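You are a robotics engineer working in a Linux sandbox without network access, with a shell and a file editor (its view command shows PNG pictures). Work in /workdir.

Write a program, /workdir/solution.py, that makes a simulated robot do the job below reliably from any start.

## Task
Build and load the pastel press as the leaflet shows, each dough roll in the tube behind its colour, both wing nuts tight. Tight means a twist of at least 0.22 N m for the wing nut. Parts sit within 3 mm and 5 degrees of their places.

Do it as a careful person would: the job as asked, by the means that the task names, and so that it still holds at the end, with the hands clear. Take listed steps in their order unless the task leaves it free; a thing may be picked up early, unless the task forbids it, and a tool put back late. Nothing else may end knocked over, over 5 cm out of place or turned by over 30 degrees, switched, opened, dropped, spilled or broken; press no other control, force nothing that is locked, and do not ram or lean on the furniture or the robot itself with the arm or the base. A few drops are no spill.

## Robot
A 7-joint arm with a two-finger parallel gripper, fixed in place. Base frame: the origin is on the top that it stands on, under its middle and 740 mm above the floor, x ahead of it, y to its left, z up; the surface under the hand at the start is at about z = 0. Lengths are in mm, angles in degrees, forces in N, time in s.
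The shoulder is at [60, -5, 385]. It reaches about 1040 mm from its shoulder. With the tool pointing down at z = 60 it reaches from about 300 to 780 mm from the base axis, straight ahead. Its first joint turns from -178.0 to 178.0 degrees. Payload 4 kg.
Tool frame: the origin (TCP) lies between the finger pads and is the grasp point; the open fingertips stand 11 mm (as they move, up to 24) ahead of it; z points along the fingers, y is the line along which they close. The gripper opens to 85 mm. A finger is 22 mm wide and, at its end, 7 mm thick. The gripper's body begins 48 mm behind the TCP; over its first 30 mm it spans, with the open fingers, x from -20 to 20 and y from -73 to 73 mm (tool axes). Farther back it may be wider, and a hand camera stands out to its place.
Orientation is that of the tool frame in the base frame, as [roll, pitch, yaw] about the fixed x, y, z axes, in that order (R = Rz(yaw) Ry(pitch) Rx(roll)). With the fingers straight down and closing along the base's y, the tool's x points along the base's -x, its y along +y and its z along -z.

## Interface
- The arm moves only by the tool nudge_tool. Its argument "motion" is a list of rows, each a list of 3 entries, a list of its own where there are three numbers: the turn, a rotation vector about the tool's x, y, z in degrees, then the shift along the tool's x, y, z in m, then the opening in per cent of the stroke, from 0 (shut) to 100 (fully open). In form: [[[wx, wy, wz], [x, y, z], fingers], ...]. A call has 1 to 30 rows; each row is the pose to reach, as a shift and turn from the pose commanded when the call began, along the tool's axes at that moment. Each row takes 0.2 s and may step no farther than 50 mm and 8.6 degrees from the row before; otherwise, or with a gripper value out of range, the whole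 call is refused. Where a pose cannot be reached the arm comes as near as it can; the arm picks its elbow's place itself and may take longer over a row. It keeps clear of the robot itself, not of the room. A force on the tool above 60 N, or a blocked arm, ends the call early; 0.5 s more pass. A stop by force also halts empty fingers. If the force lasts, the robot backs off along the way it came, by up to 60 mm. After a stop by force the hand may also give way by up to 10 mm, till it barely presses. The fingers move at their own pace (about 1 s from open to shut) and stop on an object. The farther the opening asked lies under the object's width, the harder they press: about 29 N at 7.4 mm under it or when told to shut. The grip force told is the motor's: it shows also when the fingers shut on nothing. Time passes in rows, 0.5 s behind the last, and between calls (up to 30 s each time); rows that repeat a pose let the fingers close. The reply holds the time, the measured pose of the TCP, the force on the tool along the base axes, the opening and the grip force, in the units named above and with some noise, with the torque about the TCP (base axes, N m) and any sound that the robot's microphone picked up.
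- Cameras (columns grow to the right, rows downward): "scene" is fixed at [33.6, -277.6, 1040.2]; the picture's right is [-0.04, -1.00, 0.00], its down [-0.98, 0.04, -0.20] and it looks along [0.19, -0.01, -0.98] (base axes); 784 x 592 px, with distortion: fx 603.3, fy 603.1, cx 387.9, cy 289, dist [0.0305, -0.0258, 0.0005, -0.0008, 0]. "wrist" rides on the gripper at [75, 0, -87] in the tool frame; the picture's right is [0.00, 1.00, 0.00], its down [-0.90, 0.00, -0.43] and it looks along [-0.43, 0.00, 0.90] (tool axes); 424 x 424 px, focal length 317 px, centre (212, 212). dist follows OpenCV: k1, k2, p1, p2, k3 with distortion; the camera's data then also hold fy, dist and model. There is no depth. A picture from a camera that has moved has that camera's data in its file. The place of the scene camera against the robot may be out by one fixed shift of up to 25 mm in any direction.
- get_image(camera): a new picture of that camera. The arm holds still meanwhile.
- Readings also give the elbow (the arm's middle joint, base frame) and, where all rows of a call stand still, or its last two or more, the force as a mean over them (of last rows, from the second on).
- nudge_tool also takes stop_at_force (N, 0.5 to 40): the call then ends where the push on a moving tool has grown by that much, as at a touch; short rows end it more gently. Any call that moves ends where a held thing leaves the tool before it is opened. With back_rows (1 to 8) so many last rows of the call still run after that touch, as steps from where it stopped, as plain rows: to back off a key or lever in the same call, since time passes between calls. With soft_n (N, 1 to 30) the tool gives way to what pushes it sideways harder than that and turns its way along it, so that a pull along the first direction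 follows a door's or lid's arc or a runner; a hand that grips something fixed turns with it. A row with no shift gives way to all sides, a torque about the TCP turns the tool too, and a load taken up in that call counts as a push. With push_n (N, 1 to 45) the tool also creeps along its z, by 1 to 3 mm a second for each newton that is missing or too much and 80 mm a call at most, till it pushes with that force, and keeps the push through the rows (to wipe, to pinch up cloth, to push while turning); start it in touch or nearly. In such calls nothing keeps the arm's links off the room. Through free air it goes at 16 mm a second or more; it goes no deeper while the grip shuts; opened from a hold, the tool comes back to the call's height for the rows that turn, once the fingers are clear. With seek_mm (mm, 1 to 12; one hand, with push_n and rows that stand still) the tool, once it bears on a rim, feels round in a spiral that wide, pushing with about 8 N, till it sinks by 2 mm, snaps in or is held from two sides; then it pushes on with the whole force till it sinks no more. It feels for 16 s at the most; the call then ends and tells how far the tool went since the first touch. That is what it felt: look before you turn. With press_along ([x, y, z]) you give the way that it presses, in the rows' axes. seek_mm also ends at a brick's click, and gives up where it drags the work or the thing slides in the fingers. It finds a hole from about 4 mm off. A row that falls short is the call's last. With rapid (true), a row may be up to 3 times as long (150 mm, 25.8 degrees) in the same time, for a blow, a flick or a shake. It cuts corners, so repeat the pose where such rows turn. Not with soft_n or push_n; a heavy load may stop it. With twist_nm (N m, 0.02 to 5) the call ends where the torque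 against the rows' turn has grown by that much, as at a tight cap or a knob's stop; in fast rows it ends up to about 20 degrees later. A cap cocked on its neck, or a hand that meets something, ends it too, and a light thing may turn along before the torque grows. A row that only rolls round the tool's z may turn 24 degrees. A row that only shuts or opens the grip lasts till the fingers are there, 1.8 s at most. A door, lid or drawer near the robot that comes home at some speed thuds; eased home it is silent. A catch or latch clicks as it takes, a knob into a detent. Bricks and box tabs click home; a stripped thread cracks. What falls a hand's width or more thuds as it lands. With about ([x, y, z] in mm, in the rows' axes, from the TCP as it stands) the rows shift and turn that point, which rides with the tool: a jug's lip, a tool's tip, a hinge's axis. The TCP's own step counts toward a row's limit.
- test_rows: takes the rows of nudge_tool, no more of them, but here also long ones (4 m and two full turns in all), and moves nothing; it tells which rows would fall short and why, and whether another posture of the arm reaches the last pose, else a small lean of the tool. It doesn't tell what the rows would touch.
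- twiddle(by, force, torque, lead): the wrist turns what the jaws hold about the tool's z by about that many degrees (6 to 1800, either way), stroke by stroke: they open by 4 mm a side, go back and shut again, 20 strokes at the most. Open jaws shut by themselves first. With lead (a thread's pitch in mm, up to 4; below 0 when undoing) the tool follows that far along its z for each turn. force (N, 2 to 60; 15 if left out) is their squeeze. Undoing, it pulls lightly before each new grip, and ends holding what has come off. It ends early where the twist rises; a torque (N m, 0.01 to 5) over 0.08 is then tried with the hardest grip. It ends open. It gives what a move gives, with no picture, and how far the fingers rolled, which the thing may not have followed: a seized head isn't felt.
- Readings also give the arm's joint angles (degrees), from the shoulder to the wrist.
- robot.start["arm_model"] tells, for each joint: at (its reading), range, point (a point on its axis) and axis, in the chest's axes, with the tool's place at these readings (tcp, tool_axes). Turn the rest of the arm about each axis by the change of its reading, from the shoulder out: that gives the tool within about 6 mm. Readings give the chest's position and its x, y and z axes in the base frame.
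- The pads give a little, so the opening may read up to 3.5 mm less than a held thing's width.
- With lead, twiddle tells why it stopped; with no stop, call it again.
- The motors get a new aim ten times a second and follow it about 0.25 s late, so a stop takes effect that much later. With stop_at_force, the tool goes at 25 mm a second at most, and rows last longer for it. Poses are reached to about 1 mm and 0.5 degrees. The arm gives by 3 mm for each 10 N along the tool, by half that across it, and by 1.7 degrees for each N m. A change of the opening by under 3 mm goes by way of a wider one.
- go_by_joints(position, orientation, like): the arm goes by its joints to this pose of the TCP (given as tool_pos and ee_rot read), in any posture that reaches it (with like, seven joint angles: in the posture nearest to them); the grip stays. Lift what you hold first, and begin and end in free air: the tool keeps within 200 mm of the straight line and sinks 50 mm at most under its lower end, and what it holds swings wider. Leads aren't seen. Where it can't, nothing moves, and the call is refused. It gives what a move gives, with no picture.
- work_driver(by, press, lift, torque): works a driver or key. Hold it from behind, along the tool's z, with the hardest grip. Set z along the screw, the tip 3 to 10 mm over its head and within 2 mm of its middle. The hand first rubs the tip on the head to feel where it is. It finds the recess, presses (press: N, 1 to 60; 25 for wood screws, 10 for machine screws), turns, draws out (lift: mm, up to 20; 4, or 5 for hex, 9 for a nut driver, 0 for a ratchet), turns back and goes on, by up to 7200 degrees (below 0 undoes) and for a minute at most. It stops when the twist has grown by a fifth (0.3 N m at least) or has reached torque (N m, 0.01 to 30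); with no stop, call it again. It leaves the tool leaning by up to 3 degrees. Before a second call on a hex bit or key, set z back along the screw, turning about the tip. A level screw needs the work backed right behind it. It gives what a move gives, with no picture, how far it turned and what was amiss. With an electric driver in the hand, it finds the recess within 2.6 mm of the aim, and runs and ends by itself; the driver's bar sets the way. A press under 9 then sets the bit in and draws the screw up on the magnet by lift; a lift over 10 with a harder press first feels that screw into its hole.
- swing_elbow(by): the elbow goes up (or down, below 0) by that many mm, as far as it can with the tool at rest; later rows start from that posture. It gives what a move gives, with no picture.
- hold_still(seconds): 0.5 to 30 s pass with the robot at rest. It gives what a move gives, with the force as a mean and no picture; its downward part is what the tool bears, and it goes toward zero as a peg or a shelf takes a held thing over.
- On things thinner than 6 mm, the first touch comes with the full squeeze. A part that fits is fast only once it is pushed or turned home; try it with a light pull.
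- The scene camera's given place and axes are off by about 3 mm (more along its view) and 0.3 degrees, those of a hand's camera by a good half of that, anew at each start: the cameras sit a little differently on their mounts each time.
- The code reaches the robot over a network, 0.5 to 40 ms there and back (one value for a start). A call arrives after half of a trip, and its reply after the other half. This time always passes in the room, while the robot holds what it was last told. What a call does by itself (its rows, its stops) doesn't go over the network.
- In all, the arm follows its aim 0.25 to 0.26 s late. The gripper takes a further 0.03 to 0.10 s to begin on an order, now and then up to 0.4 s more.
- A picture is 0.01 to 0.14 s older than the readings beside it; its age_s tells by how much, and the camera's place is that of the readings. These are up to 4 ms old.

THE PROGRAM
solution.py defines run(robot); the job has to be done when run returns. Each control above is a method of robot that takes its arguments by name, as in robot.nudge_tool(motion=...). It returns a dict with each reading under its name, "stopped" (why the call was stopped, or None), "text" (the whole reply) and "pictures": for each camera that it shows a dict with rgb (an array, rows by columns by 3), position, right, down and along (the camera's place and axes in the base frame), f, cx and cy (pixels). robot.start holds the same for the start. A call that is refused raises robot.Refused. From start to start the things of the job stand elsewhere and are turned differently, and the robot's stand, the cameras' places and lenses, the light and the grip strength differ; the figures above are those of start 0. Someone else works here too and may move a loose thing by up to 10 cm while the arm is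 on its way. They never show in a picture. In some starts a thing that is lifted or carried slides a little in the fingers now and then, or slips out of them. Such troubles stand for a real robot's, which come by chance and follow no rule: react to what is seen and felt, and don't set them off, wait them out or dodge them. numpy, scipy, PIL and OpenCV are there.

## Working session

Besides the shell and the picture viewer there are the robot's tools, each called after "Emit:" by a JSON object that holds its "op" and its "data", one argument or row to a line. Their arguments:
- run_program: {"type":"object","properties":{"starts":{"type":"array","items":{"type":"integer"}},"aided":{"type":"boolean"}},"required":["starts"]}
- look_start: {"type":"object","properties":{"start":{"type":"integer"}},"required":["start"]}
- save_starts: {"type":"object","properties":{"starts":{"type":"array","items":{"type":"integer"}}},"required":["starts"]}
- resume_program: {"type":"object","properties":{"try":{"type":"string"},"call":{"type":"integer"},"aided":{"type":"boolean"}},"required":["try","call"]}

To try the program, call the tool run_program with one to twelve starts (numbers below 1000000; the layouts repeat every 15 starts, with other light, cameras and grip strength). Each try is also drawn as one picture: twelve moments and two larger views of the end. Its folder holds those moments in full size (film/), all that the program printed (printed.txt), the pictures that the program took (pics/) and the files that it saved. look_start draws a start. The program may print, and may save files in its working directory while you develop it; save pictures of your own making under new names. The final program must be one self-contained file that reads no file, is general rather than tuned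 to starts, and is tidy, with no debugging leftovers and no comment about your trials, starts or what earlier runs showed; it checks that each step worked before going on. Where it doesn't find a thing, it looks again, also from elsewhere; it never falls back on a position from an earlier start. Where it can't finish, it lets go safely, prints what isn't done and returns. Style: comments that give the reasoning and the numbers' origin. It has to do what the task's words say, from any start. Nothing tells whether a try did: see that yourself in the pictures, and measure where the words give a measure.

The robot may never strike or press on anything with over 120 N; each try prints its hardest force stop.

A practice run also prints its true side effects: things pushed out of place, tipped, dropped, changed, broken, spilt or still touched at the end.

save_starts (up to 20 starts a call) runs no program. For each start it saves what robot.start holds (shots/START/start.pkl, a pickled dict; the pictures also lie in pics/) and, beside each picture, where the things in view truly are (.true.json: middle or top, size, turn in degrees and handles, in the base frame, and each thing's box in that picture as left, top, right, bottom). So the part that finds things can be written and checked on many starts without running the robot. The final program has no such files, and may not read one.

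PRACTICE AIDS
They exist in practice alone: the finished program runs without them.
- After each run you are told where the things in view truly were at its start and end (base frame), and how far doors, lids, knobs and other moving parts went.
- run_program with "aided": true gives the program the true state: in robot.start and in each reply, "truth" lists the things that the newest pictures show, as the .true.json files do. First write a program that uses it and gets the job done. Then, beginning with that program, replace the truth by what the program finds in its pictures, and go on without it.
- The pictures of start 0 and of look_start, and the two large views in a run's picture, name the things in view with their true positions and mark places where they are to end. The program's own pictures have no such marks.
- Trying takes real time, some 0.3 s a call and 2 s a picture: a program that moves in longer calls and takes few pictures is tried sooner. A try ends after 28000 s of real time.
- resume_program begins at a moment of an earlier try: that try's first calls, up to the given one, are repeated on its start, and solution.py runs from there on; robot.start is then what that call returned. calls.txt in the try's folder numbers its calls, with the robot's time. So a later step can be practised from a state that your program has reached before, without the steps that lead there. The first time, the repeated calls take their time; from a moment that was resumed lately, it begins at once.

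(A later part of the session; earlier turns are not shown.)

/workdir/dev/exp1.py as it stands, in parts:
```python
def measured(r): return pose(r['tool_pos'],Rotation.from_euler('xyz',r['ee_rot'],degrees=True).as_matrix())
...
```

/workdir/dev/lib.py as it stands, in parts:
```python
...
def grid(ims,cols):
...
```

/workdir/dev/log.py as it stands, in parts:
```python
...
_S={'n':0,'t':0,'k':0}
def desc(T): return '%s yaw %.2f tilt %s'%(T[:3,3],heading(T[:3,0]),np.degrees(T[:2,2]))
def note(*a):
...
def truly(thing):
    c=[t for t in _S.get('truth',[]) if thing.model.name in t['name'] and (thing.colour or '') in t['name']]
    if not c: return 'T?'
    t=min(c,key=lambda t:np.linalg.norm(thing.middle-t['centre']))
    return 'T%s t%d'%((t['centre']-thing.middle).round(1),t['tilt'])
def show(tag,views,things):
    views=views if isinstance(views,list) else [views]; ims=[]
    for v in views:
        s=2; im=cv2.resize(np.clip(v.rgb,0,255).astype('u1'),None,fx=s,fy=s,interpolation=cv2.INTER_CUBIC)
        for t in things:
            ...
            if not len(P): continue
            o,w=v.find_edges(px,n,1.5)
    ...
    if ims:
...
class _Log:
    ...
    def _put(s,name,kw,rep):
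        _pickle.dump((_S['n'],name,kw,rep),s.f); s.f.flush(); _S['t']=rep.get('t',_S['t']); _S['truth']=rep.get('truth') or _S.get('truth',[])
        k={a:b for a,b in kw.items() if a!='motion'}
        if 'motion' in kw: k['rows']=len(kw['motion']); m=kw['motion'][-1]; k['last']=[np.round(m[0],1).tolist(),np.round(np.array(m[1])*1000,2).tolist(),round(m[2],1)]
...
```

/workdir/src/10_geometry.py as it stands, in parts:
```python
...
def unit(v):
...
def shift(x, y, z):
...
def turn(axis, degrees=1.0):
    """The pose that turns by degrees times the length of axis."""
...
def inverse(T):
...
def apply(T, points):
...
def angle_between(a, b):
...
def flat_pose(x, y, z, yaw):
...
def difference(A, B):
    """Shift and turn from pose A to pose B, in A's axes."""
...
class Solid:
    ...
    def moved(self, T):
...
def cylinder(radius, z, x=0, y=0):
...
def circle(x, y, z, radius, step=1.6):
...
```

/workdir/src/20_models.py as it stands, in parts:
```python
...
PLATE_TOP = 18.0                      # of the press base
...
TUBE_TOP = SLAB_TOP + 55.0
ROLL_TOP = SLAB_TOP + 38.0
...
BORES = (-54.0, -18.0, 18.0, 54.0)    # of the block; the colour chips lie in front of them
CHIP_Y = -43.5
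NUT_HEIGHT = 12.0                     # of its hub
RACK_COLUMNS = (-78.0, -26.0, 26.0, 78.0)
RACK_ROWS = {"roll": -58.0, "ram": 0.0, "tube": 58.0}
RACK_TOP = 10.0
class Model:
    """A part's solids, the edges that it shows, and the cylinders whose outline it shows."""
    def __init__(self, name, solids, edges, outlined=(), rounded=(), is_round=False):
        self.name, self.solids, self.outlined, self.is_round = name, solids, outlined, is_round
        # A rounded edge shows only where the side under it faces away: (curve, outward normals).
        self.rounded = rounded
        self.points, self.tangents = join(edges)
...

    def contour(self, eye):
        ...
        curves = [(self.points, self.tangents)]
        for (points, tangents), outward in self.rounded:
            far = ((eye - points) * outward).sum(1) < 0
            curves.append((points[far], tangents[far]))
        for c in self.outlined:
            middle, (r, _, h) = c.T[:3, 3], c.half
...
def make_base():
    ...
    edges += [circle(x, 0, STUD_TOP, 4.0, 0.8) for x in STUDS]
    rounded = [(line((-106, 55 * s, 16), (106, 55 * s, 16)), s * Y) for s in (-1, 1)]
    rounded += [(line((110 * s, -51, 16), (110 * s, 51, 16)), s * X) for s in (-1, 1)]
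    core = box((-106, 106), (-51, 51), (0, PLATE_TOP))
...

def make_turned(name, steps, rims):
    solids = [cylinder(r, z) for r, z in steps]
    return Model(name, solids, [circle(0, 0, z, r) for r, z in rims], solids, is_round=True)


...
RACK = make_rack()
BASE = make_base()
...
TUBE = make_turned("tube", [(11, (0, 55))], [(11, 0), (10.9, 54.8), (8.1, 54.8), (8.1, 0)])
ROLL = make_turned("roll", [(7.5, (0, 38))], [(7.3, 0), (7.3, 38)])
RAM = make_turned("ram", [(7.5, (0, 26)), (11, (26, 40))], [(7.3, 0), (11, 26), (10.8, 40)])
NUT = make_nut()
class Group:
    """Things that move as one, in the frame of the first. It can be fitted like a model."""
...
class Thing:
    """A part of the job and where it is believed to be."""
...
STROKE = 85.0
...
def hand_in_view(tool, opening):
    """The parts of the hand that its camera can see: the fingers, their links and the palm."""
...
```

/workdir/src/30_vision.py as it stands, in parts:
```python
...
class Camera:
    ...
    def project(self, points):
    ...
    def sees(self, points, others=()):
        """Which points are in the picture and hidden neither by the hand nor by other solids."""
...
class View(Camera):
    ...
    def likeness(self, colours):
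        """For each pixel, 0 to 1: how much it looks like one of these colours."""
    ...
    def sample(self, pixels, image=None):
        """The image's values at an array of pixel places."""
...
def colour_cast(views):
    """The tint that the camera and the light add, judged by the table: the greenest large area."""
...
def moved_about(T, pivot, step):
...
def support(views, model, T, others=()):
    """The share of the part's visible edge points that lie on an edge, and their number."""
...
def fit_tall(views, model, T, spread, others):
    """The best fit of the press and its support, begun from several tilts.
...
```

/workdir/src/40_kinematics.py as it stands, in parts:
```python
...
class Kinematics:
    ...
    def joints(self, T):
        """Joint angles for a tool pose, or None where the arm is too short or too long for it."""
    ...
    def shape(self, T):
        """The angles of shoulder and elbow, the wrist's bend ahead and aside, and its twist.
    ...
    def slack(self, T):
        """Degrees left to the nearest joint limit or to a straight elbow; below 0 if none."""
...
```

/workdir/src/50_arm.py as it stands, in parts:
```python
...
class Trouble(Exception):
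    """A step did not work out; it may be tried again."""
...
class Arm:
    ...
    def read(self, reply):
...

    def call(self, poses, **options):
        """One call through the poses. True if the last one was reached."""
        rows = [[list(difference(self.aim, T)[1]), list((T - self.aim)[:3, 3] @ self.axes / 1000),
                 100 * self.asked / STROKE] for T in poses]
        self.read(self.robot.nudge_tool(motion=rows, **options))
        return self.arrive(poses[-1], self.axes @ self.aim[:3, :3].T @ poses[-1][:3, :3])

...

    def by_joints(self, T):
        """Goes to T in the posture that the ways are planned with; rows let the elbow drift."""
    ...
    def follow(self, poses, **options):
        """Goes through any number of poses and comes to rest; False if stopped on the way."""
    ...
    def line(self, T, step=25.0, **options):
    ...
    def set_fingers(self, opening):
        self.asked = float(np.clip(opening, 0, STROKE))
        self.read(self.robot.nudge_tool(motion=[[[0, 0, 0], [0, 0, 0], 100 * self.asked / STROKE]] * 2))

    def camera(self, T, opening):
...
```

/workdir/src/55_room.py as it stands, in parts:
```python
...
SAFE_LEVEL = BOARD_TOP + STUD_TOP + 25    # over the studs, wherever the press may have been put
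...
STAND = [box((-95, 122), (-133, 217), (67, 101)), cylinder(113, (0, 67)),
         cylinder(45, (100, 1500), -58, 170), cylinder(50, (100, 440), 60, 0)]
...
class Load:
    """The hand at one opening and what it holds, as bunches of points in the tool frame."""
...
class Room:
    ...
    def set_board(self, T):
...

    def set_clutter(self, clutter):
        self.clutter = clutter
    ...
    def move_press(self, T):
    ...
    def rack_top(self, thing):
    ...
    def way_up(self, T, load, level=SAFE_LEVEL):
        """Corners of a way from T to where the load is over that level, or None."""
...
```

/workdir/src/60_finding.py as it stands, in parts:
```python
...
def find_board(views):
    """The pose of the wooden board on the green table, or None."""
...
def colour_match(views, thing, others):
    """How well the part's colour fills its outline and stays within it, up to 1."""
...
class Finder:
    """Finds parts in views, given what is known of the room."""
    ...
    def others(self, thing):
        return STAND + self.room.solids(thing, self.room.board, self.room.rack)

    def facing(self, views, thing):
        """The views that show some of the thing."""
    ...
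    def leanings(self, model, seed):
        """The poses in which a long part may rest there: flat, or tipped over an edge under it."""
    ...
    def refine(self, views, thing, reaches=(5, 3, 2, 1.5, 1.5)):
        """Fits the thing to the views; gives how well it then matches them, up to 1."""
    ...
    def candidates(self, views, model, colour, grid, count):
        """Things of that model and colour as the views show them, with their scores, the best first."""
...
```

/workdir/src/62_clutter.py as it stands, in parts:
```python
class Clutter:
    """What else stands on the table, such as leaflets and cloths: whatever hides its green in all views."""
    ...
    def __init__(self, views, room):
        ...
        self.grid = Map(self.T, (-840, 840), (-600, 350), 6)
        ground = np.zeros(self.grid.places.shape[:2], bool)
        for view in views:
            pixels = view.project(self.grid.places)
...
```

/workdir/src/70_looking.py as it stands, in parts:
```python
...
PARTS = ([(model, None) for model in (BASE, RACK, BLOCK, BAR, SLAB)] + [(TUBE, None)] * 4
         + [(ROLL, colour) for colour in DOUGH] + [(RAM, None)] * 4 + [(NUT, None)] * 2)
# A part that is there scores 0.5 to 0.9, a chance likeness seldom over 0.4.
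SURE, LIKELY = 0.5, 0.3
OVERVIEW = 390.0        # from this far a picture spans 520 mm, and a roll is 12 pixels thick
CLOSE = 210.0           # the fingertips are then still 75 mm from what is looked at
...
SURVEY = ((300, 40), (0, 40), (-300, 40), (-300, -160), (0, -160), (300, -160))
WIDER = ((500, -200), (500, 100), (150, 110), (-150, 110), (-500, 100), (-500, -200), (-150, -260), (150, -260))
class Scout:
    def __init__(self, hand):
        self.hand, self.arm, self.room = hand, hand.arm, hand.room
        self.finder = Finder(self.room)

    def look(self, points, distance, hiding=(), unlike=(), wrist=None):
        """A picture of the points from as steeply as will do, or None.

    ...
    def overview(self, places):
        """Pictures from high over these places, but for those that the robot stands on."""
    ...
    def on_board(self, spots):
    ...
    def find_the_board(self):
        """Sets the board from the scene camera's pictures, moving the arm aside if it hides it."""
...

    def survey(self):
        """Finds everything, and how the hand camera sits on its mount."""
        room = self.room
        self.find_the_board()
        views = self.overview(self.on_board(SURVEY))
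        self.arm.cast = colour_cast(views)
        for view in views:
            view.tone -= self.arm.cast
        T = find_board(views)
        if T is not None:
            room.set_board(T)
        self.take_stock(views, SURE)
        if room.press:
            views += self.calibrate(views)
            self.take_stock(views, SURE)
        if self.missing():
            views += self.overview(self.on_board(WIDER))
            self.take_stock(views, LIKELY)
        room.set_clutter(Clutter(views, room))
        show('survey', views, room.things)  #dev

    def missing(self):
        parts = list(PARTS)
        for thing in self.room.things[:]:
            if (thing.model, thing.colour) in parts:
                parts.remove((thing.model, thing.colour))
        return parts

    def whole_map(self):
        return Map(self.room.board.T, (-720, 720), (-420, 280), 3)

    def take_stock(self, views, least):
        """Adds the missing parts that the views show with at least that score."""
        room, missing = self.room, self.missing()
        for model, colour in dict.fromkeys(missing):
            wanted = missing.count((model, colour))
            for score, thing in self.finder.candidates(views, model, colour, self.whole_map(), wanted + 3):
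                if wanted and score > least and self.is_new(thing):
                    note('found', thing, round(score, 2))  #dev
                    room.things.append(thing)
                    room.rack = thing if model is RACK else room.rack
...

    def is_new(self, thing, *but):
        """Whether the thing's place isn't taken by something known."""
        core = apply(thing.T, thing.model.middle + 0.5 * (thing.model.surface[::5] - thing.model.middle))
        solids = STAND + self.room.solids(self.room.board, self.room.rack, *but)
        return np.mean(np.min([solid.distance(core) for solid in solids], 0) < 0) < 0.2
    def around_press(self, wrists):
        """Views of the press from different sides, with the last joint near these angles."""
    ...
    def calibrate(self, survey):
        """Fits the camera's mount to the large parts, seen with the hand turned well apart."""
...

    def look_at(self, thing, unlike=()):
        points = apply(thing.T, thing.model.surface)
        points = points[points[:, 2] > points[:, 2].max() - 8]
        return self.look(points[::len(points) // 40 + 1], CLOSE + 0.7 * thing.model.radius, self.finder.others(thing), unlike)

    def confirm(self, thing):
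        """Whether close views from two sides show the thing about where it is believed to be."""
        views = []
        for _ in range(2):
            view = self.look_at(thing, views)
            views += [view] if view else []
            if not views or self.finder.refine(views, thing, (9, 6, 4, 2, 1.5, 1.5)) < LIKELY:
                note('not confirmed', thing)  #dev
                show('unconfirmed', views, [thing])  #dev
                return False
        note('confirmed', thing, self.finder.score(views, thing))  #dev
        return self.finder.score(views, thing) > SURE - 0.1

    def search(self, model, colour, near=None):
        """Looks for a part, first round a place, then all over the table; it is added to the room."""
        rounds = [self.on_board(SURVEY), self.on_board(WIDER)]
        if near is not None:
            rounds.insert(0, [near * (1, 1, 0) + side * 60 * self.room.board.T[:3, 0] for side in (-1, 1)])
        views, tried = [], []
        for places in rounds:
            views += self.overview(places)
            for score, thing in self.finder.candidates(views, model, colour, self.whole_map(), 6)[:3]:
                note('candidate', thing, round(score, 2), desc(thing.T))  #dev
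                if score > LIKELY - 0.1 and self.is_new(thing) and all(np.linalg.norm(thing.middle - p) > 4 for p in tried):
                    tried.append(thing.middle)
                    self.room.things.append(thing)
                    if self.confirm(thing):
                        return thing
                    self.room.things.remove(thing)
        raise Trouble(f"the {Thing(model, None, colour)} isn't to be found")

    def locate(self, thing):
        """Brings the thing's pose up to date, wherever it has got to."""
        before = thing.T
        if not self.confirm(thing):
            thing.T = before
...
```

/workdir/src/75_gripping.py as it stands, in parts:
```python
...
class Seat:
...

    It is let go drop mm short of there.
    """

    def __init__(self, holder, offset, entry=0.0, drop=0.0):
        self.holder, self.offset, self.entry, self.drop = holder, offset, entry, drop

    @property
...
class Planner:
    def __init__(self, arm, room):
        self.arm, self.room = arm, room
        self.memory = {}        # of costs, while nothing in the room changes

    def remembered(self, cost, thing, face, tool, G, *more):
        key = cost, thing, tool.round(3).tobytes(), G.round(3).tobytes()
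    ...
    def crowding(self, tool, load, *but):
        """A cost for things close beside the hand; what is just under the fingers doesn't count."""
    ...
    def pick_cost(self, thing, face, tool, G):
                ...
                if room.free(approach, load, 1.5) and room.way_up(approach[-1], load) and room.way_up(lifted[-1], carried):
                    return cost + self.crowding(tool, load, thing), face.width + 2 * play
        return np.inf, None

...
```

```bash
cd /workdir; cut -c1-250 runs/014_start4/x.txt | sed 's/\.0,/,/g; s/\.0\]/]/g; s/, / /g' | awk '!/^fork|^open/'
```

```text
feel t795 [268.6 -271 176] yaw 40.1 F [-0.2 -0.2 0.2] tz -0.01 w 21.9 j3,7 16.6 107.0 in row 8: the force on the tool changed by as much a 
    [('base' [181 -276 77] -177 1 [4 149]) (' bar' [179 -275 126] -177 1 [116 136]) (' nut' [268 -271 160] 40 1 [148 172])]
turn t798 [270.1 -271.2 174.6] yaw -50.1 F [2.77 -0.01 4.37] tz -0.02 w 21.9 j3,7 39.7 38.6  
pull t801 [268.4 -271.2 176.9] yaw -50.0 F [-0.34 0.25 -0.36] tz 0.0 w 21.9 j3,7 40.2 38.2  
    [('base' [181 -276 77] -177 1 [4 149]) (' bar' [179 -275 126] -177 1 [116 136])]
back t802 [268.3 -271.4 176.2] yaw -50.0 F [0.2 0.1 0.6] tz 0.01 w 21.9 j3,7 40.0 38.3 in row 4: the force on the tool changed by as much a 
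turn t806 [271 -271.7 172.6] yaw -140.3 F [4.73 -1.01 2.28] tz 0.0 w 21.9 j3,7 61.8 -33.7  
pull t808 [268.8 -270.8 175.6] yaw -140.3 F [2.16 -0.65 1.38] tz -0.02 w 21.9 j3,7 62.4 -34.3  
    [('base' [181 -276 77] -177 1 [4 149]) (' bar' [180 -275 126] -177 1 [116 136]) (' nut' [269 -270 160] -141 1 [147 172])]
back t811 [270.3 -271.3 172.8] yaw -140.2 F [2.8 -1.7 -0.5] tz -0.03 w 21.9 j3,7 61.9 -34.1 in row 8: the force on the tool changed by as much a 
turn t814 [270.1 -270.4 172.2] yaw 130.1 F [4.34 0.74 3.82] tz 0.06 w 21.9 j3,7 78.6 -112.0  
pull t816 [269.8 -270.4 172.8] yaw 130.1 F [3.21 -0.1 -4.73] tz 0.05 w 21.9 j3,7 78.7 -111.9  
    [('base' [180 -275 77] -177 1 [4 149]) (' bar' [180 -275 126] -177 1 [116 137]) (' nut' [270 -271 157] 125 1 [145 169])]
back t819 [270.3 -270.4 172.3] yaw 130.1 F [2.7 0.8 0.5] tz 0.01 w 21.9 j3,7 78.6 -112.2 in row 8: the force on the tool changed by as much a 
down t821 [268.3 -270.5 166] yaw 130.1 F [-0.15 -0.08 0.18] tz -0.01 w 57.5 j3,7 77.9 -111.7  
return t824 [269 -270.8 166.2] yaw -70.0 F [0.37 0.01 0.17] tz 0.01 w 57.5 j3,7 -7.0 -25.8  
return t826 [268.2 -270.5 166] yaw 29.7 F [0.36 -0.1 0.5] tz -0.02 w 57.5 j3,7 -55.9 27.9  
    [('base' [181 -275 77] -177 1 [4 149]) (' bar' [180 -275 126] -177 1 [116 136]) (' nut' [271 -271 157] 125 1 [144 169])]
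stroke t832 [271.1 -270 166.7] yaw -150.3 F [5.82 3.67 1.01] tz 0.03 w 47.7 j3,7 3.5 -95.4  
    [('base' [180 -276 77] -177 2 [3 150]) (' bar' [179 -275 126] -177 2 [115 137]) (' nut' [269 -271 157] -54 2 [144 169])]
return t837 [268 -271.1 166] yaw 29.8 F [0.2 0.14 0.39] tz 0.03 w 57.9 j3,7 -46.8 36.1  
stroke t843 [271.2 -270.5 166.8] yaw -150.1 F [5.16 3.41 0.08] tz -0.02 w 47.7 j3,7 5.5 -92.9  
return t848 [268.1 -270.4 166.7] yaw 29.9 F [-0.13 -0.1 0.22] tz -0.03 w 57.8 j3,7 -43.9 38.1  
stroke t853 [271.4 -270.7 166.7] yaw -150.0 F [5.45 0.11 0.53] tz -0.03 w 47.4 j3,7 6.6 -91.5  
return t858 [268.7 -270.7 166.3] yaw 29.9 F [-0.04 0.07 0.4] tz -0.01 w 58.1 j3,7 -42.4 39.1  
stroke t862 [270.9 -271.1 166.2] yaw -150.3 F [4.82 1.05 -0.2] tz 0.02 w 47.5 j3,7 7.3 -90.5  
    [('base' [180 -276 77] -177 1 [4 149]) (' bar' [179 -275 126] -177 1 [116 137]) (' nut' [270 -272 154] 125 1 [142 166])]
return t868 [268.5 -270.7 166.5] yaw 29.8 F [0.37 0.39 -0.19] tz 0.03 w 58.0 j3,7 -42.1 40.2  
stroke t873 [270.2 -271 166.8] yaw -150.6 F [4.45 0.29 0.47] tz 0.01 w 47.4 j3,7 8.6 -90.2  
return t878 [268 -271 166.5] yaw 29.7 F [-0.14 0.32 -0.06] tz -0.03 w 58.0 j3,7 -41.8 39.5  
stroke t882 [270.7 -271 166.6] yaw -150.5 F [4.94 1.17 0.06] tz 0.01 w 47.6 j3,7 8.4 -90.2  
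return t888 [268.1 -270.8 166.2] yaw 30.0 F [0 0.22 0.4] tz -0.01 w 58.0 j3,7 -42.4 39.7  
stroke t893 [270.9 -271 166.4] yaw -150.5 F [4.38 0.67 -0.03] tz 0.04 w 47.5 j3,7 8.1 -90.4  
    [('base' [180 -276 77] -178 1 [4 149]) (' bar' [179 -275 126] -177 1 [116 136]) (' nut' [270 -272 151] -57 1 [139 164])]
return t898 [268.5 -270.5 166.4] yaw 29.7 F [0.13 -0.13 -0.02] tz -0.01 w 57.8 j3,7 -41.7 39.6  
stroke t903 [270.4 -271.1 166.4] yaw -150.3 F [3.97 -0.29 -0.06] tz 0.0 w 47.5 j3,7 8.4 -89.2  
return t908 [269 -270.7 166.2] yaw 30.0 F [0.07 0.01 0] tz 0.0 w 58.0 j3,7 -41.2 40.4  
stroke t913 [269.6 -271.3 166.1] yaw -150.5 F [4.21 -1.15 -0.24] tz 0.04 w 47.7 j3,7 9.9 -88.5  
return t918 [268.7 -270.8 166.6] yaw 29.7 F [0.14 -0.11 0.4] tz 0.01 w 58.0 j3,7 -41.2 40.1  
stroke t923 [270.1 -271 166.2] yaw -150.3 F [4.23 -0.47 -0.12] tz 0.02 w 47.7 j3,7 8.3 -89.4  
    [('base' [179 -276 77] -177 1 [4 149]) (' bar' [178 -275 126] -177 1 [116 136]) (' nut' [270 -271 149] 122 1 [137 161])]
return t928 [268.3 -270.9 166.6] yaw 29.9 F [0.16 0.05 0.14] tz -0.02 w 58.0 j3,7 -41.5 40.3  
stroke t933 [270.2 -271.1 166.3] yaw -150.4 F [4.36 0.64 0.34] tz 0.01 w 47.8 j3,7 8.6 -89.7  
return t938 [268.6 -270.5 165.6] yaw 29.9 F [-0.18 0.16 0.25] tz -0.03 w 58.4 j3,7 -42.5 39.1  
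stroke t944 [269.3 -271.2 166] yaw -150.4 F [3.31 -1.26 0.3] tz 0.02 w 47.5 j3,7 7.3 -90.2  
return t948 [268.2 -270.5 166.2] yaw 29.9 F [0.01 0.06 0.17] tz 0.03 w 58.4 j3,7 -42.9 39.1  
stroke t953 [268.7 -270.9 166.3] yaw -66.9 F [0.7 0.5 0.6] tz -0.04 w 47.6 j3,7 -16.5 -30.0 in row 8: the torque grew by the amount asked; the c 
    [('base' [179 -275 77] -177 1 [4 149]) (' bar' [179 -275 128] -178 1 [119 138])]
tight t954 [268.8 -270.9 166.3] yaw -76.9 F [-0.03 -0.1 0.3] tz 0.05 w 47.6 j3,7 -13.9 -36.4  
tight t956 [268.9 -270.9 166.2] yaw -87.0 F [0.16 -0.12 -0.02] tz 0.08 w 47.6 j3,7 -10.9 -43.2  
tight t958 [269 -270.9 166.2] yaw -97.0 F [-0.05 -0.01 0.11] tz 0.1 w 47.6 j3,7 -8.0 -49.8  
tight t960 [269.1 -270.9 166.1] yaw -106.9 F [-0.65 -0.27 0.08] tz 0.08 w 47.6 j3,7 -5.0 -56.6  
tight t962 [269.2 -270.9 166.1] yaw -116.9 F [1.1 -1.83 -0.08] tz 0.07 w 47.6 j3,7 -3.6 -65.7  
tight t964 [269.5 -271 166.1] yaw -126.9 F [1.33 -2.62 0.24] tz 0.06 w 47.6 j3,7 -0.7 -72.3  
tight t966 [269.5 -271 166] yaw -136.6 F [3.28 -1.22 0.23] tz 0.09 w 47.6 j3,7 2.1 -78.7  
tight t968 [269.5 -271.1 166] yaw -146.9 F [4.33 -0.6 -0.21] tz 0.11 w 47.6 j3,7 5.3 -85.9  
tight t970 [269.6 -271.2 166] yaw -156.8 F [1.81 -2.4 0] tz 0.03 w 47.6 j3,7 8.3 -92.6  
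tight t972 [269.6 -271.3 165.9] yaw -166.7 F [2.59 -1.04 0] tz 0.08 w 47.6 j3,7 11.8 -100.1  
tight t974 [269.5 -271.3 165.9] yaw -176.8 F [2.38 -2.9 -0.1] tz 0.07 w 47.6 j3,7 14.6 -106.8  
tight t976 [269.3 -271.4 165.9] yaw 173.0 F [2.81 -2.83 0.12] tz 0.1 w 47.6 j3,7 17.6 -113.6  
    [('base' [178 -275 77] -177 1 [4 149]) (' bar' [178 -274 130] -177 2 [118 142]) (' nut' [269 -271 147] -96 1 [135 159])]
up t978 [267.5 -270.9 206.9] yaw 173.0 F [-0.2 0.5 -1.3] tz 0.02 w 58.4 j3,7 20.1 -118.2  
    [('base' [179 -275 77] -177 1 [4 149]) (' bar' [178 -274 130] -177 2 [118 142]) (' nut' [269 -271 147] -96 1 [135 159])]
```

```bash
cd /workdir && python3 - <<'P'
import cv2,numpy as np,glob
H=sorted(glob.glob('runs/013_start9/s*_hand.jpg')); H4=sorted(glob.glob('runs/013_start4/s*_hand.jpg')); H8=sorted(glob.glob('runs/012_start8/s*_hand.jpg'))
C=sorted(glob.glob('runs/013_start9/s*_check.jpg')); C4=sorted(glob.glob('runs/013_start4/s*_check.jpg'))
r1=[cv2.resize(cv2.imread(f)[390:670,335:515],None,fx=1.25,fy=1.25) for f in (H[2],H[6],H[7],H[8],H4[7],H[10])]
r2=[cv2.resize(cv2.imread(f)[334:514,334:514],None,fx=1.25,fy=1.25) for f in (C[5],C[6],C[7],C[8],C[9],C4[6])]
cv2.imwrite('v/a.jpg',np.vstack([np.hstack(r1),np.hstack(r2)]))
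P
```

```text
(no output)
```

View /workdir/v/a.jpg

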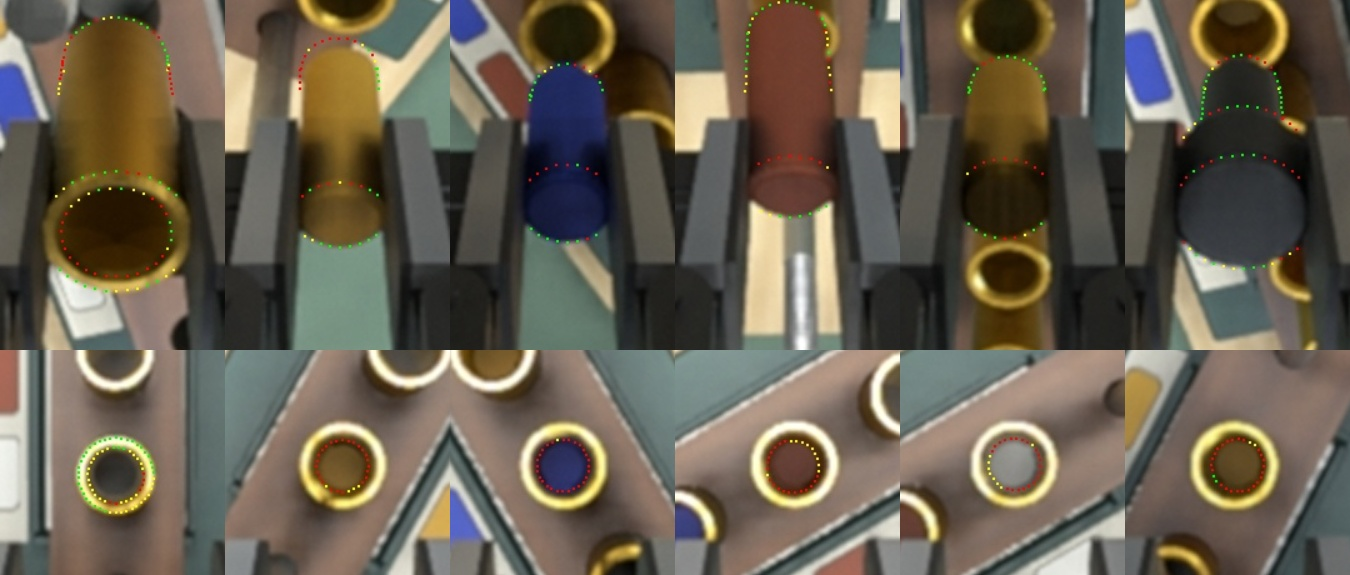

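```bash
cd /workdir && python3 - <<'P'
def sub(f,a,b):
    s=open(f).read(); assert a in s,(f,a); open(f,'w').write(s.replace(a,b))
m='src/20_models.py'
sub(m,'''        # A rounded edge shows only where the side under it faces away: (curve, outward normals).
''','''        # A rounded edge shows only as an outline, where just one of its faces is seen: (curve, their normals).
''')
sub(m,'''        for (points, tangents), outward in self.rounded:
            far = ((eye - points) * outward).sum(1) < 0
            curves.append((points[far], tangents[far]))
''','''        for (points, tangents), side, top in self.rounded:
            outline = ((eye - points) * side).sum(1) * ((eye - points) @ top) < 0
            curves.append((points[outline], tangents[outline]))
''')
sub(m,"(106, 55 * s, 16)), s * Y)","(106, 55 * s, 16)), s * Y, Z)")
sub(m,"(110 * s, 51, 16)), s * X)","(110 * s, 51, 16)), s * X, Z)")
sub(m,'''def make_turned(name, steps, rims):
    solids = [cylinder(r, z) for r, z in steps]
    return Model(name, solids, [circle(0, 0, z, r) for r, z in rims], solids, is_round=True)
''','''def make_turned(name, steps, rims, rounded_rims=()):
    solids = [cylinder(r, z) for r, z in steps]
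    rounded = [(circle(0, 0, z, r), circle(0, 0, 0, r)[0], Z) for r, z in rounded_rims]
    return Model(name, solids, [circle(0, 0, z, r) for r, z in rims], solids, rounded, is_round=True)
''')
sub(m,"[(7.3, 0), (7.3, 38)])","[(7.3, 0)], [(7.3, 38)])")
sub(m,"NUT_HEIGHT = 12.0                     # of its hub\n","NUT_HEIGHT = 12.0                     # of its hub\nPITCH = 1.5                           # the studs are M10\n")

a='src/50_arm.py'
sub(a,'''    def call(self, poses, **options):''','''    def nudge(self, rows, **options):
        """One call of rows (turn, shift in mm), with the fingers left as they were asked."""
        motion = [[list(map(float, rotation)), [float(v) / 1000 for v in move], 100 * self.asked / STROKE]
                  for rotation, move in rows]
        try:
            self.read(self.robot.nudge_tool(motion=motion, **options))
        except self.robot.Refused as refusal:
            raise Trouble(f"a move was refused: {refusal}") from refusal

    def call(self, poses, **options):''')
sub(a,'''        rows = [[list(difference(self.aim, T)[1]), list((T - self.aim)[:3, 3] @ self.axes / 1000),
                 100 * self.asked / STROKE] for T in poses]
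        self.read(self.robot.nudge_tool(motion=rows, **options))
''','''        self.nudge([(difference(self.aim, T)[1], (T - self.aim)[:3, 3] @ self.axes) for T in poses], **options)
''')
sub(a,'''    def by_joints(self, T):''','''    def yield_to(self, rows, **options):
        """A call in which something holds the tool, so that a miss says nothing about the arm."""
        self.nudge(rows, **options)
        self.aim, self.axes = self.T, self.T[:3, :3]

    def roll(self, degrees, step, **options):
        """Rolls the tool about its z by up to 180 degrees, that many a row; gives how far it came."""
        before, n = self.T, int(abs(degrees) / step + 0.999)
        self.yield_to([(degrees * min(k / n, 1) * Z, 0 * Z) for k in range(1, n + 3)], **options)
        return (difference(before, self.T)[1][2] - degrees / 2 + 180) % 360 - 180 + degrees / 2

    def by_joints(self, T):''')
sub(a,'''        self.read(self.robot.nudge_tool(motion=[[[0, 0, 0], [0, 0, 0], 100 * self.asked / STROKE]] * 2))
''','''        self.nudge([(0 * Z, 0 * Z)] * 2)
''')

r='src/55_room.py'
sub(r,'''    def set_clutter(self, clutter):''','''    def add(self, thing):
        self.things.append(thing)
        if thing.model is RACK:
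            self.rack = thing
        if thing.model is BASE:
            self.press = [thing]

    def forget(self, thing):
        self.things = [t for t in self.things if t is not thing]
        self.press = [t for t in self.press if t is not thing]
        if thing is self.rack:
            self.rack = None

    def loose(self):
        return [t for t in self.things if t is not self.board and t not in self.press]

    def set_clutter(self, clutter):''')
c='src/62_clutter.py'
sub(c,"        ground = np.zeros(self.grid.places.shape[:2], bool)\n","        ground = room.clutter.ground.copy() if room.clutter else np.zeros(self.grid.places.shape[:2], bool)\n")

g='src/75_gripping.py'
sub(g,'''    It is let go drop mm short of there.
    """

    def __init__(self, holder, offset, entry=0.0, drop=0.0):
        self.holder, self.offset, self.entry, self.drop = holder, offset, entry, drop
''','''    It is let go drop mm short of there. A seat in the press has the part that belongs in it.
    """

    def __init__(self, holder, offset, model=None, entry=0.0, drop=0.0, colour=None):
        self.holder, self.offset, self.entry, self.drop = holder, offset, entry, drop
        self.part = model and Thing(model, self.T, colour)
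''')
sub(g,'''        self.memory = {}        # of costs, while nothing in the room changes
''','''        self.memory = {}        # of costs, while nothing in the room changes
        self.failed = []        # poses of the tool at which a grip came to nothing
''')
sub(g,'''                    return cost + self.crowding(tool, load, thing), face.width + 2 * play
''','''                    cost += 25 * sum(np.abs(np.r_[difference(tool, T)]).max() < 5 for T in self.failed)
                    return cost + self.crowding(tool, load, thing), face.width + 2 * play
''')
P
cat > src/65_hand.py <<'P'


# ---------------------------------------------------------------------------
# The hand: moving through the room with or without a part.
# ---------------------------------------------------------------------------

class Hand:
    def __init__(self, arm, room):
        self.arm, self.room = arm, room
        self.held = None        # the thing between the fingers
        self.grip = None        # the tool's pose in that thing's frame
        self.face = None        # where the pads bear on it

    def load(self):
        return Load(self.arm.opening, self.held, self.grip)

    def holding(self):
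        """Whether the part still keeps the fingers from closing as far as they were asked to."""
        return self.held is not None and self.arm.opening > self.arm.asked + 0.45 * self.face.squeeze

    def mind_the_part(self):
        if self.held:
            self.held.T = self.arm.T @ inverse(self.grip)
            if not self.holding():
                raise Trouble(f"the {self.held} slipped out of the fingers")

    def travel(self, T):
        """Goes to a pose in free air, round whatever is known to be in the way."""
        arm = self.arm
        for attempt in range(3):
            if attempt or self.drift() > 25:
                self.straighten()
            way = self.room.way(arm.aim, T, self.load(), 32 if self.held else 45)
            if way is None:
                raise Trouble("there is no free way")
            arrived = arm.follow(way)
            self.mind_the_part()
            if arrived:
                return
            note('travel short', arm.stopped, arm.joints)  #dev
            if arm.stopped:
                raise Trouble(f"the arm was {arm.stopped}")
        raise Trouble("the arm can't get there")

    def drift(self):
        """How far the arm's posture is from the one that the ways are planned with."""
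        planned = self.room.kinematics.joints(self.arm.T)
        return 0 if planned is None else (np.abs(planned - self.arm.joints) * (0, 0, 0.55, 0, 0.55, 0, 1)).max()

    def rise(self, level):
        """Takes the hand and its load up over that level; False if that can't be done."""
        corners = self.room.way_up(self.arm.aim, self.load(), level)
        return corners is not None and all(self.arm.line(T) for T in corners[1:])

    def straighten(self):
        """Takes the planned posture again, high up, since the tool may stray meanwhile."""
        note('straighten', self.arm.joints)  #dev
        if self.rise(SAFE_LEVEL + 50) and self.room.kinematics.slack(self.arm.aim) > 0:
            try:
                self.arm.by_joints(self.arm.aim)
            except self.arm.robot.Refused:
                pass            # the present posture has to do
        self.mind_the_part()

    def feel(self, T, force, step):
        """Goes straight to T, that many mm a row; False if it met something with that force first."""
        arrived = self.arm.line(T, step, stop_at_force=force)
        self.mind_the_part()
        if not arrived and not self.arm.stopped:
            raise Trouble("the arm can't get there")
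        return arrived

    def go(self, T, step=12.0):
        """Goes straight to T, where nothing should be in the way."""
        arrived = self.arm.line(T, step)
        self.mind_the_part()
        if not arrived:
            raise Trouble(f"the arm was {self.arm.stopped}" if self.arm.stopped else "the arm can't get there")

    def let_go(self):
        """Opens the fingers just clear of the part, and draws them back along themselves."""
        self.arm.set_fingers(self.arm.opening + 9)
        self.held = None
        self.go(self.arm.T @ shift(0, 0, -45))

    def picture(self):
        """A picture from the hand camera, in which what the hand holds counts as part of the hand."""
        view = self.arm.picture()
        if self.held:
            self.held.T = view.tool @ inverse(self.grip)
            view.hand = view.hand + self.held.solids()
        return view

    def see_grip(self, view, lifted=True):
        """Measures how the part lies in the fingers.

        To the camera, a small part that sits lower looks much like one that sits farther back. So
        its place along the pads is taken before it is lifted, and only how far it slid down after.
        """
        thing, tool = self.held, view.tool
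        hand, view.hand = view.hand, hand_in_view(tool, self.arm.opening)
        is_long = thing.model.radius > 40
        # Flat pads let it swing about the line that joins them; one taken askew may turn flat against them.
        askew = 0.2 + abs(angle_between(thing.T[:3, 2], tool[:3, 1]) - 90)
        if lifted:
            spread = (1.5 if is_long else 0.05, 0.2, 0.8, askew, 2 if is_long else 0.1, askew)
            down = unit(tool[2, 1] * tool[:3, 1] - Z)
            slips = [(slide * down, 0) for slide in np.arange(0, 16, 1.5)]
            slips += [(slide * down, swing) for slide in (0, 3, 6, 9) for swing in (-12, -8, -4, 4, 8, 12)] * int(is_long)
        else:
            spread = (1.0, 0.3, 0.5 if is_long else 0.05, askew, 0.1, 1 if is_long else 0.1)
            slips = [(x * tool[:3, 0], 0) for x in (0, -1.5, 1.5)]
        pads, options = apply(tool, (0, 0, 16)), []
        hiding = [] if lifted else self.room.rack_top(thing)
        for n, (slide, swing) in enumerate(slips):
            T = moved_about(thing.T, pads, np.r_[slide, swing * tool[:3, 1]])
            T = fit([view], thing.model, T, spread, hiding, (4, 2.5, 1.5, 1.5), tool[:3, :3], pads)
            # Most often nothing has slipped, so anything else has to fit clearly better.
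            options.append((support([view], thing.model, T, hiding)[0] - 0.07 * (n > 0), T))
        score, T = max(options, key=lambda option: option[0])
        before, thing.T = thing.T, T
        colour = colour_match([view], thing, hiding)
        note('in hand' if lifted else 'gripped', '%.2f %.2f c%.2f'%(options[0][0], score, colour), np.r_[difference(tool @ shift(0, 0, 16), T @ inverse(before) @ tool @ shift(0, 0, 16))], truly(thing))  #dev
        show('hand', view, [thing])  #dev
        view.hand = hand
        # A nut in the hand's shade mirrors the fingers, so its colour tells nothing.
        if score < 0.3 or colour < 0.15 and thing.model is not NUT:
            thing.T = before
            raise Trouble(f"the {thing} doesn't lie right in the fingers")
        self.grip = inverse(T) @ tool
P
python3 - <<'P'
s=open('/workdir/src/70_looking.py').read()
s=s.replace("SURE, LIKELY = 0.5, 0.3","SURE, LIKELY = 0.43, 0.28")
s=s.replace('''        self.finder = Finder(self.room)
''','''        self.finder = Finder(self.room)
        self.reviews = 0
        self.mirages = []       # likenesses of parts that a close look didn't bear out
''')
a=s.index("    def survey(self):"); b=s.index("    def is_new(self")
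s=s[:a]+'''    def survey(self):
        """Finds everything, and how the hand camera sits on its mount. Gives views of the press."""
        room = self.room
        self.find_the_board()
        self.arm.cast = 0.0
        views = self.overview(self.on_board(SURVEY))
        if len(views) < 2:
            raise Trouble("the camera can't be brought over the board")
        self.arm.cast = colour_cast(views)
        for view in views:
            view.tone -= self.arm.cast
        T = find_board(views)
        if T is not None:
            room.set_board(T)
        self.take_stock(views, SURE)
        if not room.press:
            views += self.overview(self.on_board(WIDER))
            self.take_stock(views, LIKELY)
        if not room.press:
            raise Trouble("the press base isn't to be found")
        close = self.calibrate(views)
        self.complete(views + close)
        return views + close

    def review(self, near):
        """Looks over the table again, first round that place: what has gone is searched for."""
        room = self.room
        # Each time from other places, 55 mm round the first ones, in case something was hidden.
        self.reviews += 1
        aside = apply(turn(Z, 137 * self.reviews), 55 * X)
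        places = [near * (1, 1, 0)] + [place + aside for place in self.on_board(SURVEY)]
        views = self.overview(places)
        views += self.measure_press()
        for thing in sorted(room.loose(), key=lambda t: -t.model.radius):
            showing = self.finder.facing(views, thing)
            if showing and self.finder.refine(showing, thing) < (SURE if thing.model.radius > 40 else LIKELY):
                note('gone', thing)  #dev
                room.forget(thing)
        self.complete(views, aside)

    def complete(self, views, aside=0):
        """Finds the parts that are missing, looking farther round if need be."""
        self.take_stock(views, SURE)
        if self.missing():
            views = views + self.overview([place + aside for place in self.on_board(WIDER)])
            self.take_stock(views, LIKELY)
        self.room.set_clutter(Clutter(views, self.room))
        note('missing', [m.name for m, c in self.missing()], [(str(t), truly(t)) for t in self.room.loose() if wrong(t)])  #dev
        show('survey', views, self.room.things)  #dev

    def missing(self):
        parts = list(PARTS)
        for thing in self.room.things:
            if (thing.model, thing.colour) in parts:
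                parts.remove((thing.model, thing.colour))
        # Once the rack is empty it is only in the way, and looks much like the board.
        if not any(model in (TUBE, ROLL) for model in [m for m, _ in parts] + [t.model for t in self.room.loose()]):
            parts = [part for part in parts if part[0] is not RACK]
        return parts

    def whole_map(self):
        return Map(self.room.board.T, (-720, 720), (-420, 280), 3)

    def take_stock(self, views, least):
        """Adds the missing parts that the views show with at least that score."""
        missing = self.missing()
        for model, colour in dict.fromkeys(missing):
            wanted = missing.count((model, colour))
            for score, thing in self.finder.candidates(views, model, colour, self.whole_map(), wanted + 3):
                score -= 0.2 * sum(m.model is model and np.linalg.norm(m.middle - thing.middle) < 8 for m in self.mirages)
                if wanted and score > least and self.is_new(thing):
                    note('found', thing, round(score, 2), desc(thing.T))  #dev
                    self.room.add(thing)
                    wanted -= 1

'''+s[b:]
s=s.replace('''    def is_new(self, thing, *but):''','''    def is_new(self, thing):''').replace("self.room.rack, *but)","self.room.rack)")
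a=s.index("    def look_at(self")
s=s[:a]+'''    def look_at(self, thing, unlike=()):
        points = apply(thing.T, thing.model.surface)
        points = points[points[:, 2] > points[:, 2].max() - 8]
        view = self.look(points[::len(points) // 40 + 1], CLOSE + 0.7 * thing.model.radius,
                         self.finder.others(thing), unlike)
        if view is None:
            raise Trouble(f"the camera can't be brought to the {thing}")
        return view

    def confirm(self, thing):
        """Measures the thing in close views from two sides; it is forgotten if they don't show it."""
        views = []
        for least in (LIKELY, SURE - 0.08):
            views.append(self.look_at(thing, views))
            score = self.finder.refine(views, thing, (9, 6, 4, 2, 1.5, 1.5))
            note('confirm', thing, score, truly(thing))  #dev
            if score < least:
                show('unconfirmed', views, [thing])  #dev
                self.mirages.append(thing)
                self.room.forget(thing)
                raise Trouble(f"the {thing} isn't where it was")

    def see_press(self, view):
        """Follows the press as it creeps on the table; False if the view doesn't show it there."""
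        room, group = self.room, Group(self.room.press)
        others = STAND + room.solids(room.board, room.rack, self.hand.held, *room.press)
        # One view tells its height and tilt far less well than they are known.
        T = fit([view], group, room.press[0].T, (1, 1, 0.01, 0.01, 0.01, 0.7), others, (6, 4, 2, 1.5, 1.5))
        score = support([view], group, T, others)[0]
        note('press', round(score, 2), np.r_[difference(room.press[0].T, T)][[0, 1, 5]], truly(room.press[0]))  #dev
        if score > 0.45:
            room.move_press(T)
        return score > 0.45

    def fit_press(self, views, T):
        """The base's best pose near T in the views and its support, with its parts riding on it."""
        room, base = self.room, self.room.press[0]
        riders = [s.moved(T @ inverse(base.T)) for t in room.press[1:] for s in t.solids()]
        others = STAND + riders + room.solids(room.board, room.rack, self.hand.held, *room.press)
        return fit_tall(views, BASE, T, (4, 4, 2, 2, 2, 4), others)

    def measure_press(self):
        """Takes the press's pose anew from three sides, after finding it if need be. Gives the views."""
        room, base = self.room, self.room.press[0]
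        for places in (SURVEY, WIDER, None):
            views = self.around_press((None, None, None))
            T, score = self.fit_press(views, base.T) if len(views) > 1 else (base.T, 0)
            note('measure press', round(score, 2), desc(T), np.r_[difference(base.T, T)])  #dev
            if score > 0.55:
                room.move_press(T)
                return views
            if places:
                views += self.overview(self.on_board(places))
                things, room.things = room.things, [t for t in room.things if t not in room.press]
                seeds = self.finder.seeds(views, BASE, None, self.whole_map(), 2)
                poses = [T for seed in seeds for T in self.finder.leanings(BASE, seed)]
                room.things = things
                fits = [self.fit_press(views, T) for T in poses] + [(base.T, 0.45)]
                room.move_press(max(fits, key=lambda entry: entry[1])[0])
        raise Trouble("the press isn't to be found")

    def read_chips(self, views):
        """The colours of the chips in front of the bores: each of the four dough colours is on one."""
        base, votes = self.room.press[0], np.zeros((len(BORES), len(DOUGH)))
        for view, (i, x) in product(views, enumerate(BORES)):
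            points = apply(base.T, [(x + u, CHIP_Y + v, PLATE_TOP + 1) for u in (-8, 0, 8) for v in (-3, 0, 3)])
            pixels = view.project(points[view.sees(points, self.finder.others(None))])
            votes[i] += [view.sample(pixels, view.likeness((colour,))).sum() for colour in DOUGH]
        bores, colours = optimize.linear_sum_assignment(votes, maximize=True)
        note('chips', [DOUGH[k] for k in colours], votes[bores, colours], votes.sum(1))  #dev
        # Three chips that are read beyond doubt leave no choice for the fourth.
        if np.sort(votes[bores, colours])[1] < 4:
            raise Trouble("the colour chips can't be read")
        return [DOUGH[k] for k in colours]

    def shows_seated(self, part, sides):
        """Whether views from that many sides show the part in its place in the press. It is measured."""
        views = []
        for _ in range(sides):
            views.append(self.look_at(part, views))
            self.see_press(views[-1])
        if part.model is ROLL:
            # Its top lies 17 mm down the tube; only points that are seen through the mouth count.
            top = apply(part.T, np.vstack([circle(0, 0, ROLL.size[2], r)[0] for r in (2, 4)]))
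            eye = views[0].eye
            mouth = apply(inverse(part.T), top + (eye - top) * (TUBE_TOP - ROLL_TOP) / (eye - top)[:, 2:])
            pixels = views[0].project(top[np.hypot(mouth[:, 0], mouth[:, 1]) < 6])
            score = views[0].sample(pixels, views[0].likeness((part.colour,))).sum() / (len(pixels) + 1)
            note('check', part, score, len(pixels))  #dev
            show('check', views, [])  #dev
            return score > 0.3
        seat = part.T
        spread = (1, 1, 0.1, 0.05, 0.05, 1) if sides == 1 else (1, 1, 1.5, 1.5, 1.5, 1)
        part.T = fit(views, part.model, seat, spread, self.finder.others(part))
        score, (move, rotation) = self.finder.score(views, part), difference(seat, part.T)
        note('check', part, score, np.r_[move, rotation], truly(part))  #dev
        show('check', views, [part])  #dev
        part.T = seat @ flat_pose(*move[:2], 0, rotation[2])
        return score > 0.35 and np.hypot(*move[:2]) < 3 and abs(move[2]) < 1.6 and np.hypot(*rotation[:2]) < 2.5
'''
open('/workdir/src/70_looking.py','w').write(s)
s=open('/workdir/dev/log.py').read()
s=s.replace("def show(","""def wrong(thing):
    c=[t for t in _S.get('all',{}).values() if thing.model.name in t['name'] and (thing.colour or '') in t['name']]
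    return bool(c) and min(np.linalg.norm(thing.middle-t['centre']) for t in c)>4
def show(""")
s=s.replace("_S.get('truth',[])\n","_S.get('truth',[])\n        _S.setdefault('all',{}).update({(t['name'],tuple(t['centre'])):t for t in _S['truth']})\n",1) if False else s.replace("        k={a:b for","        _S.setdefault('all',{}).update({(t['name'],tuple(t['centre'])):t for t in _S['truth']})\n        k={a:b for")
open('/workdir/dev/log.py','w').write(s)
P
```

```text
(no output)
```

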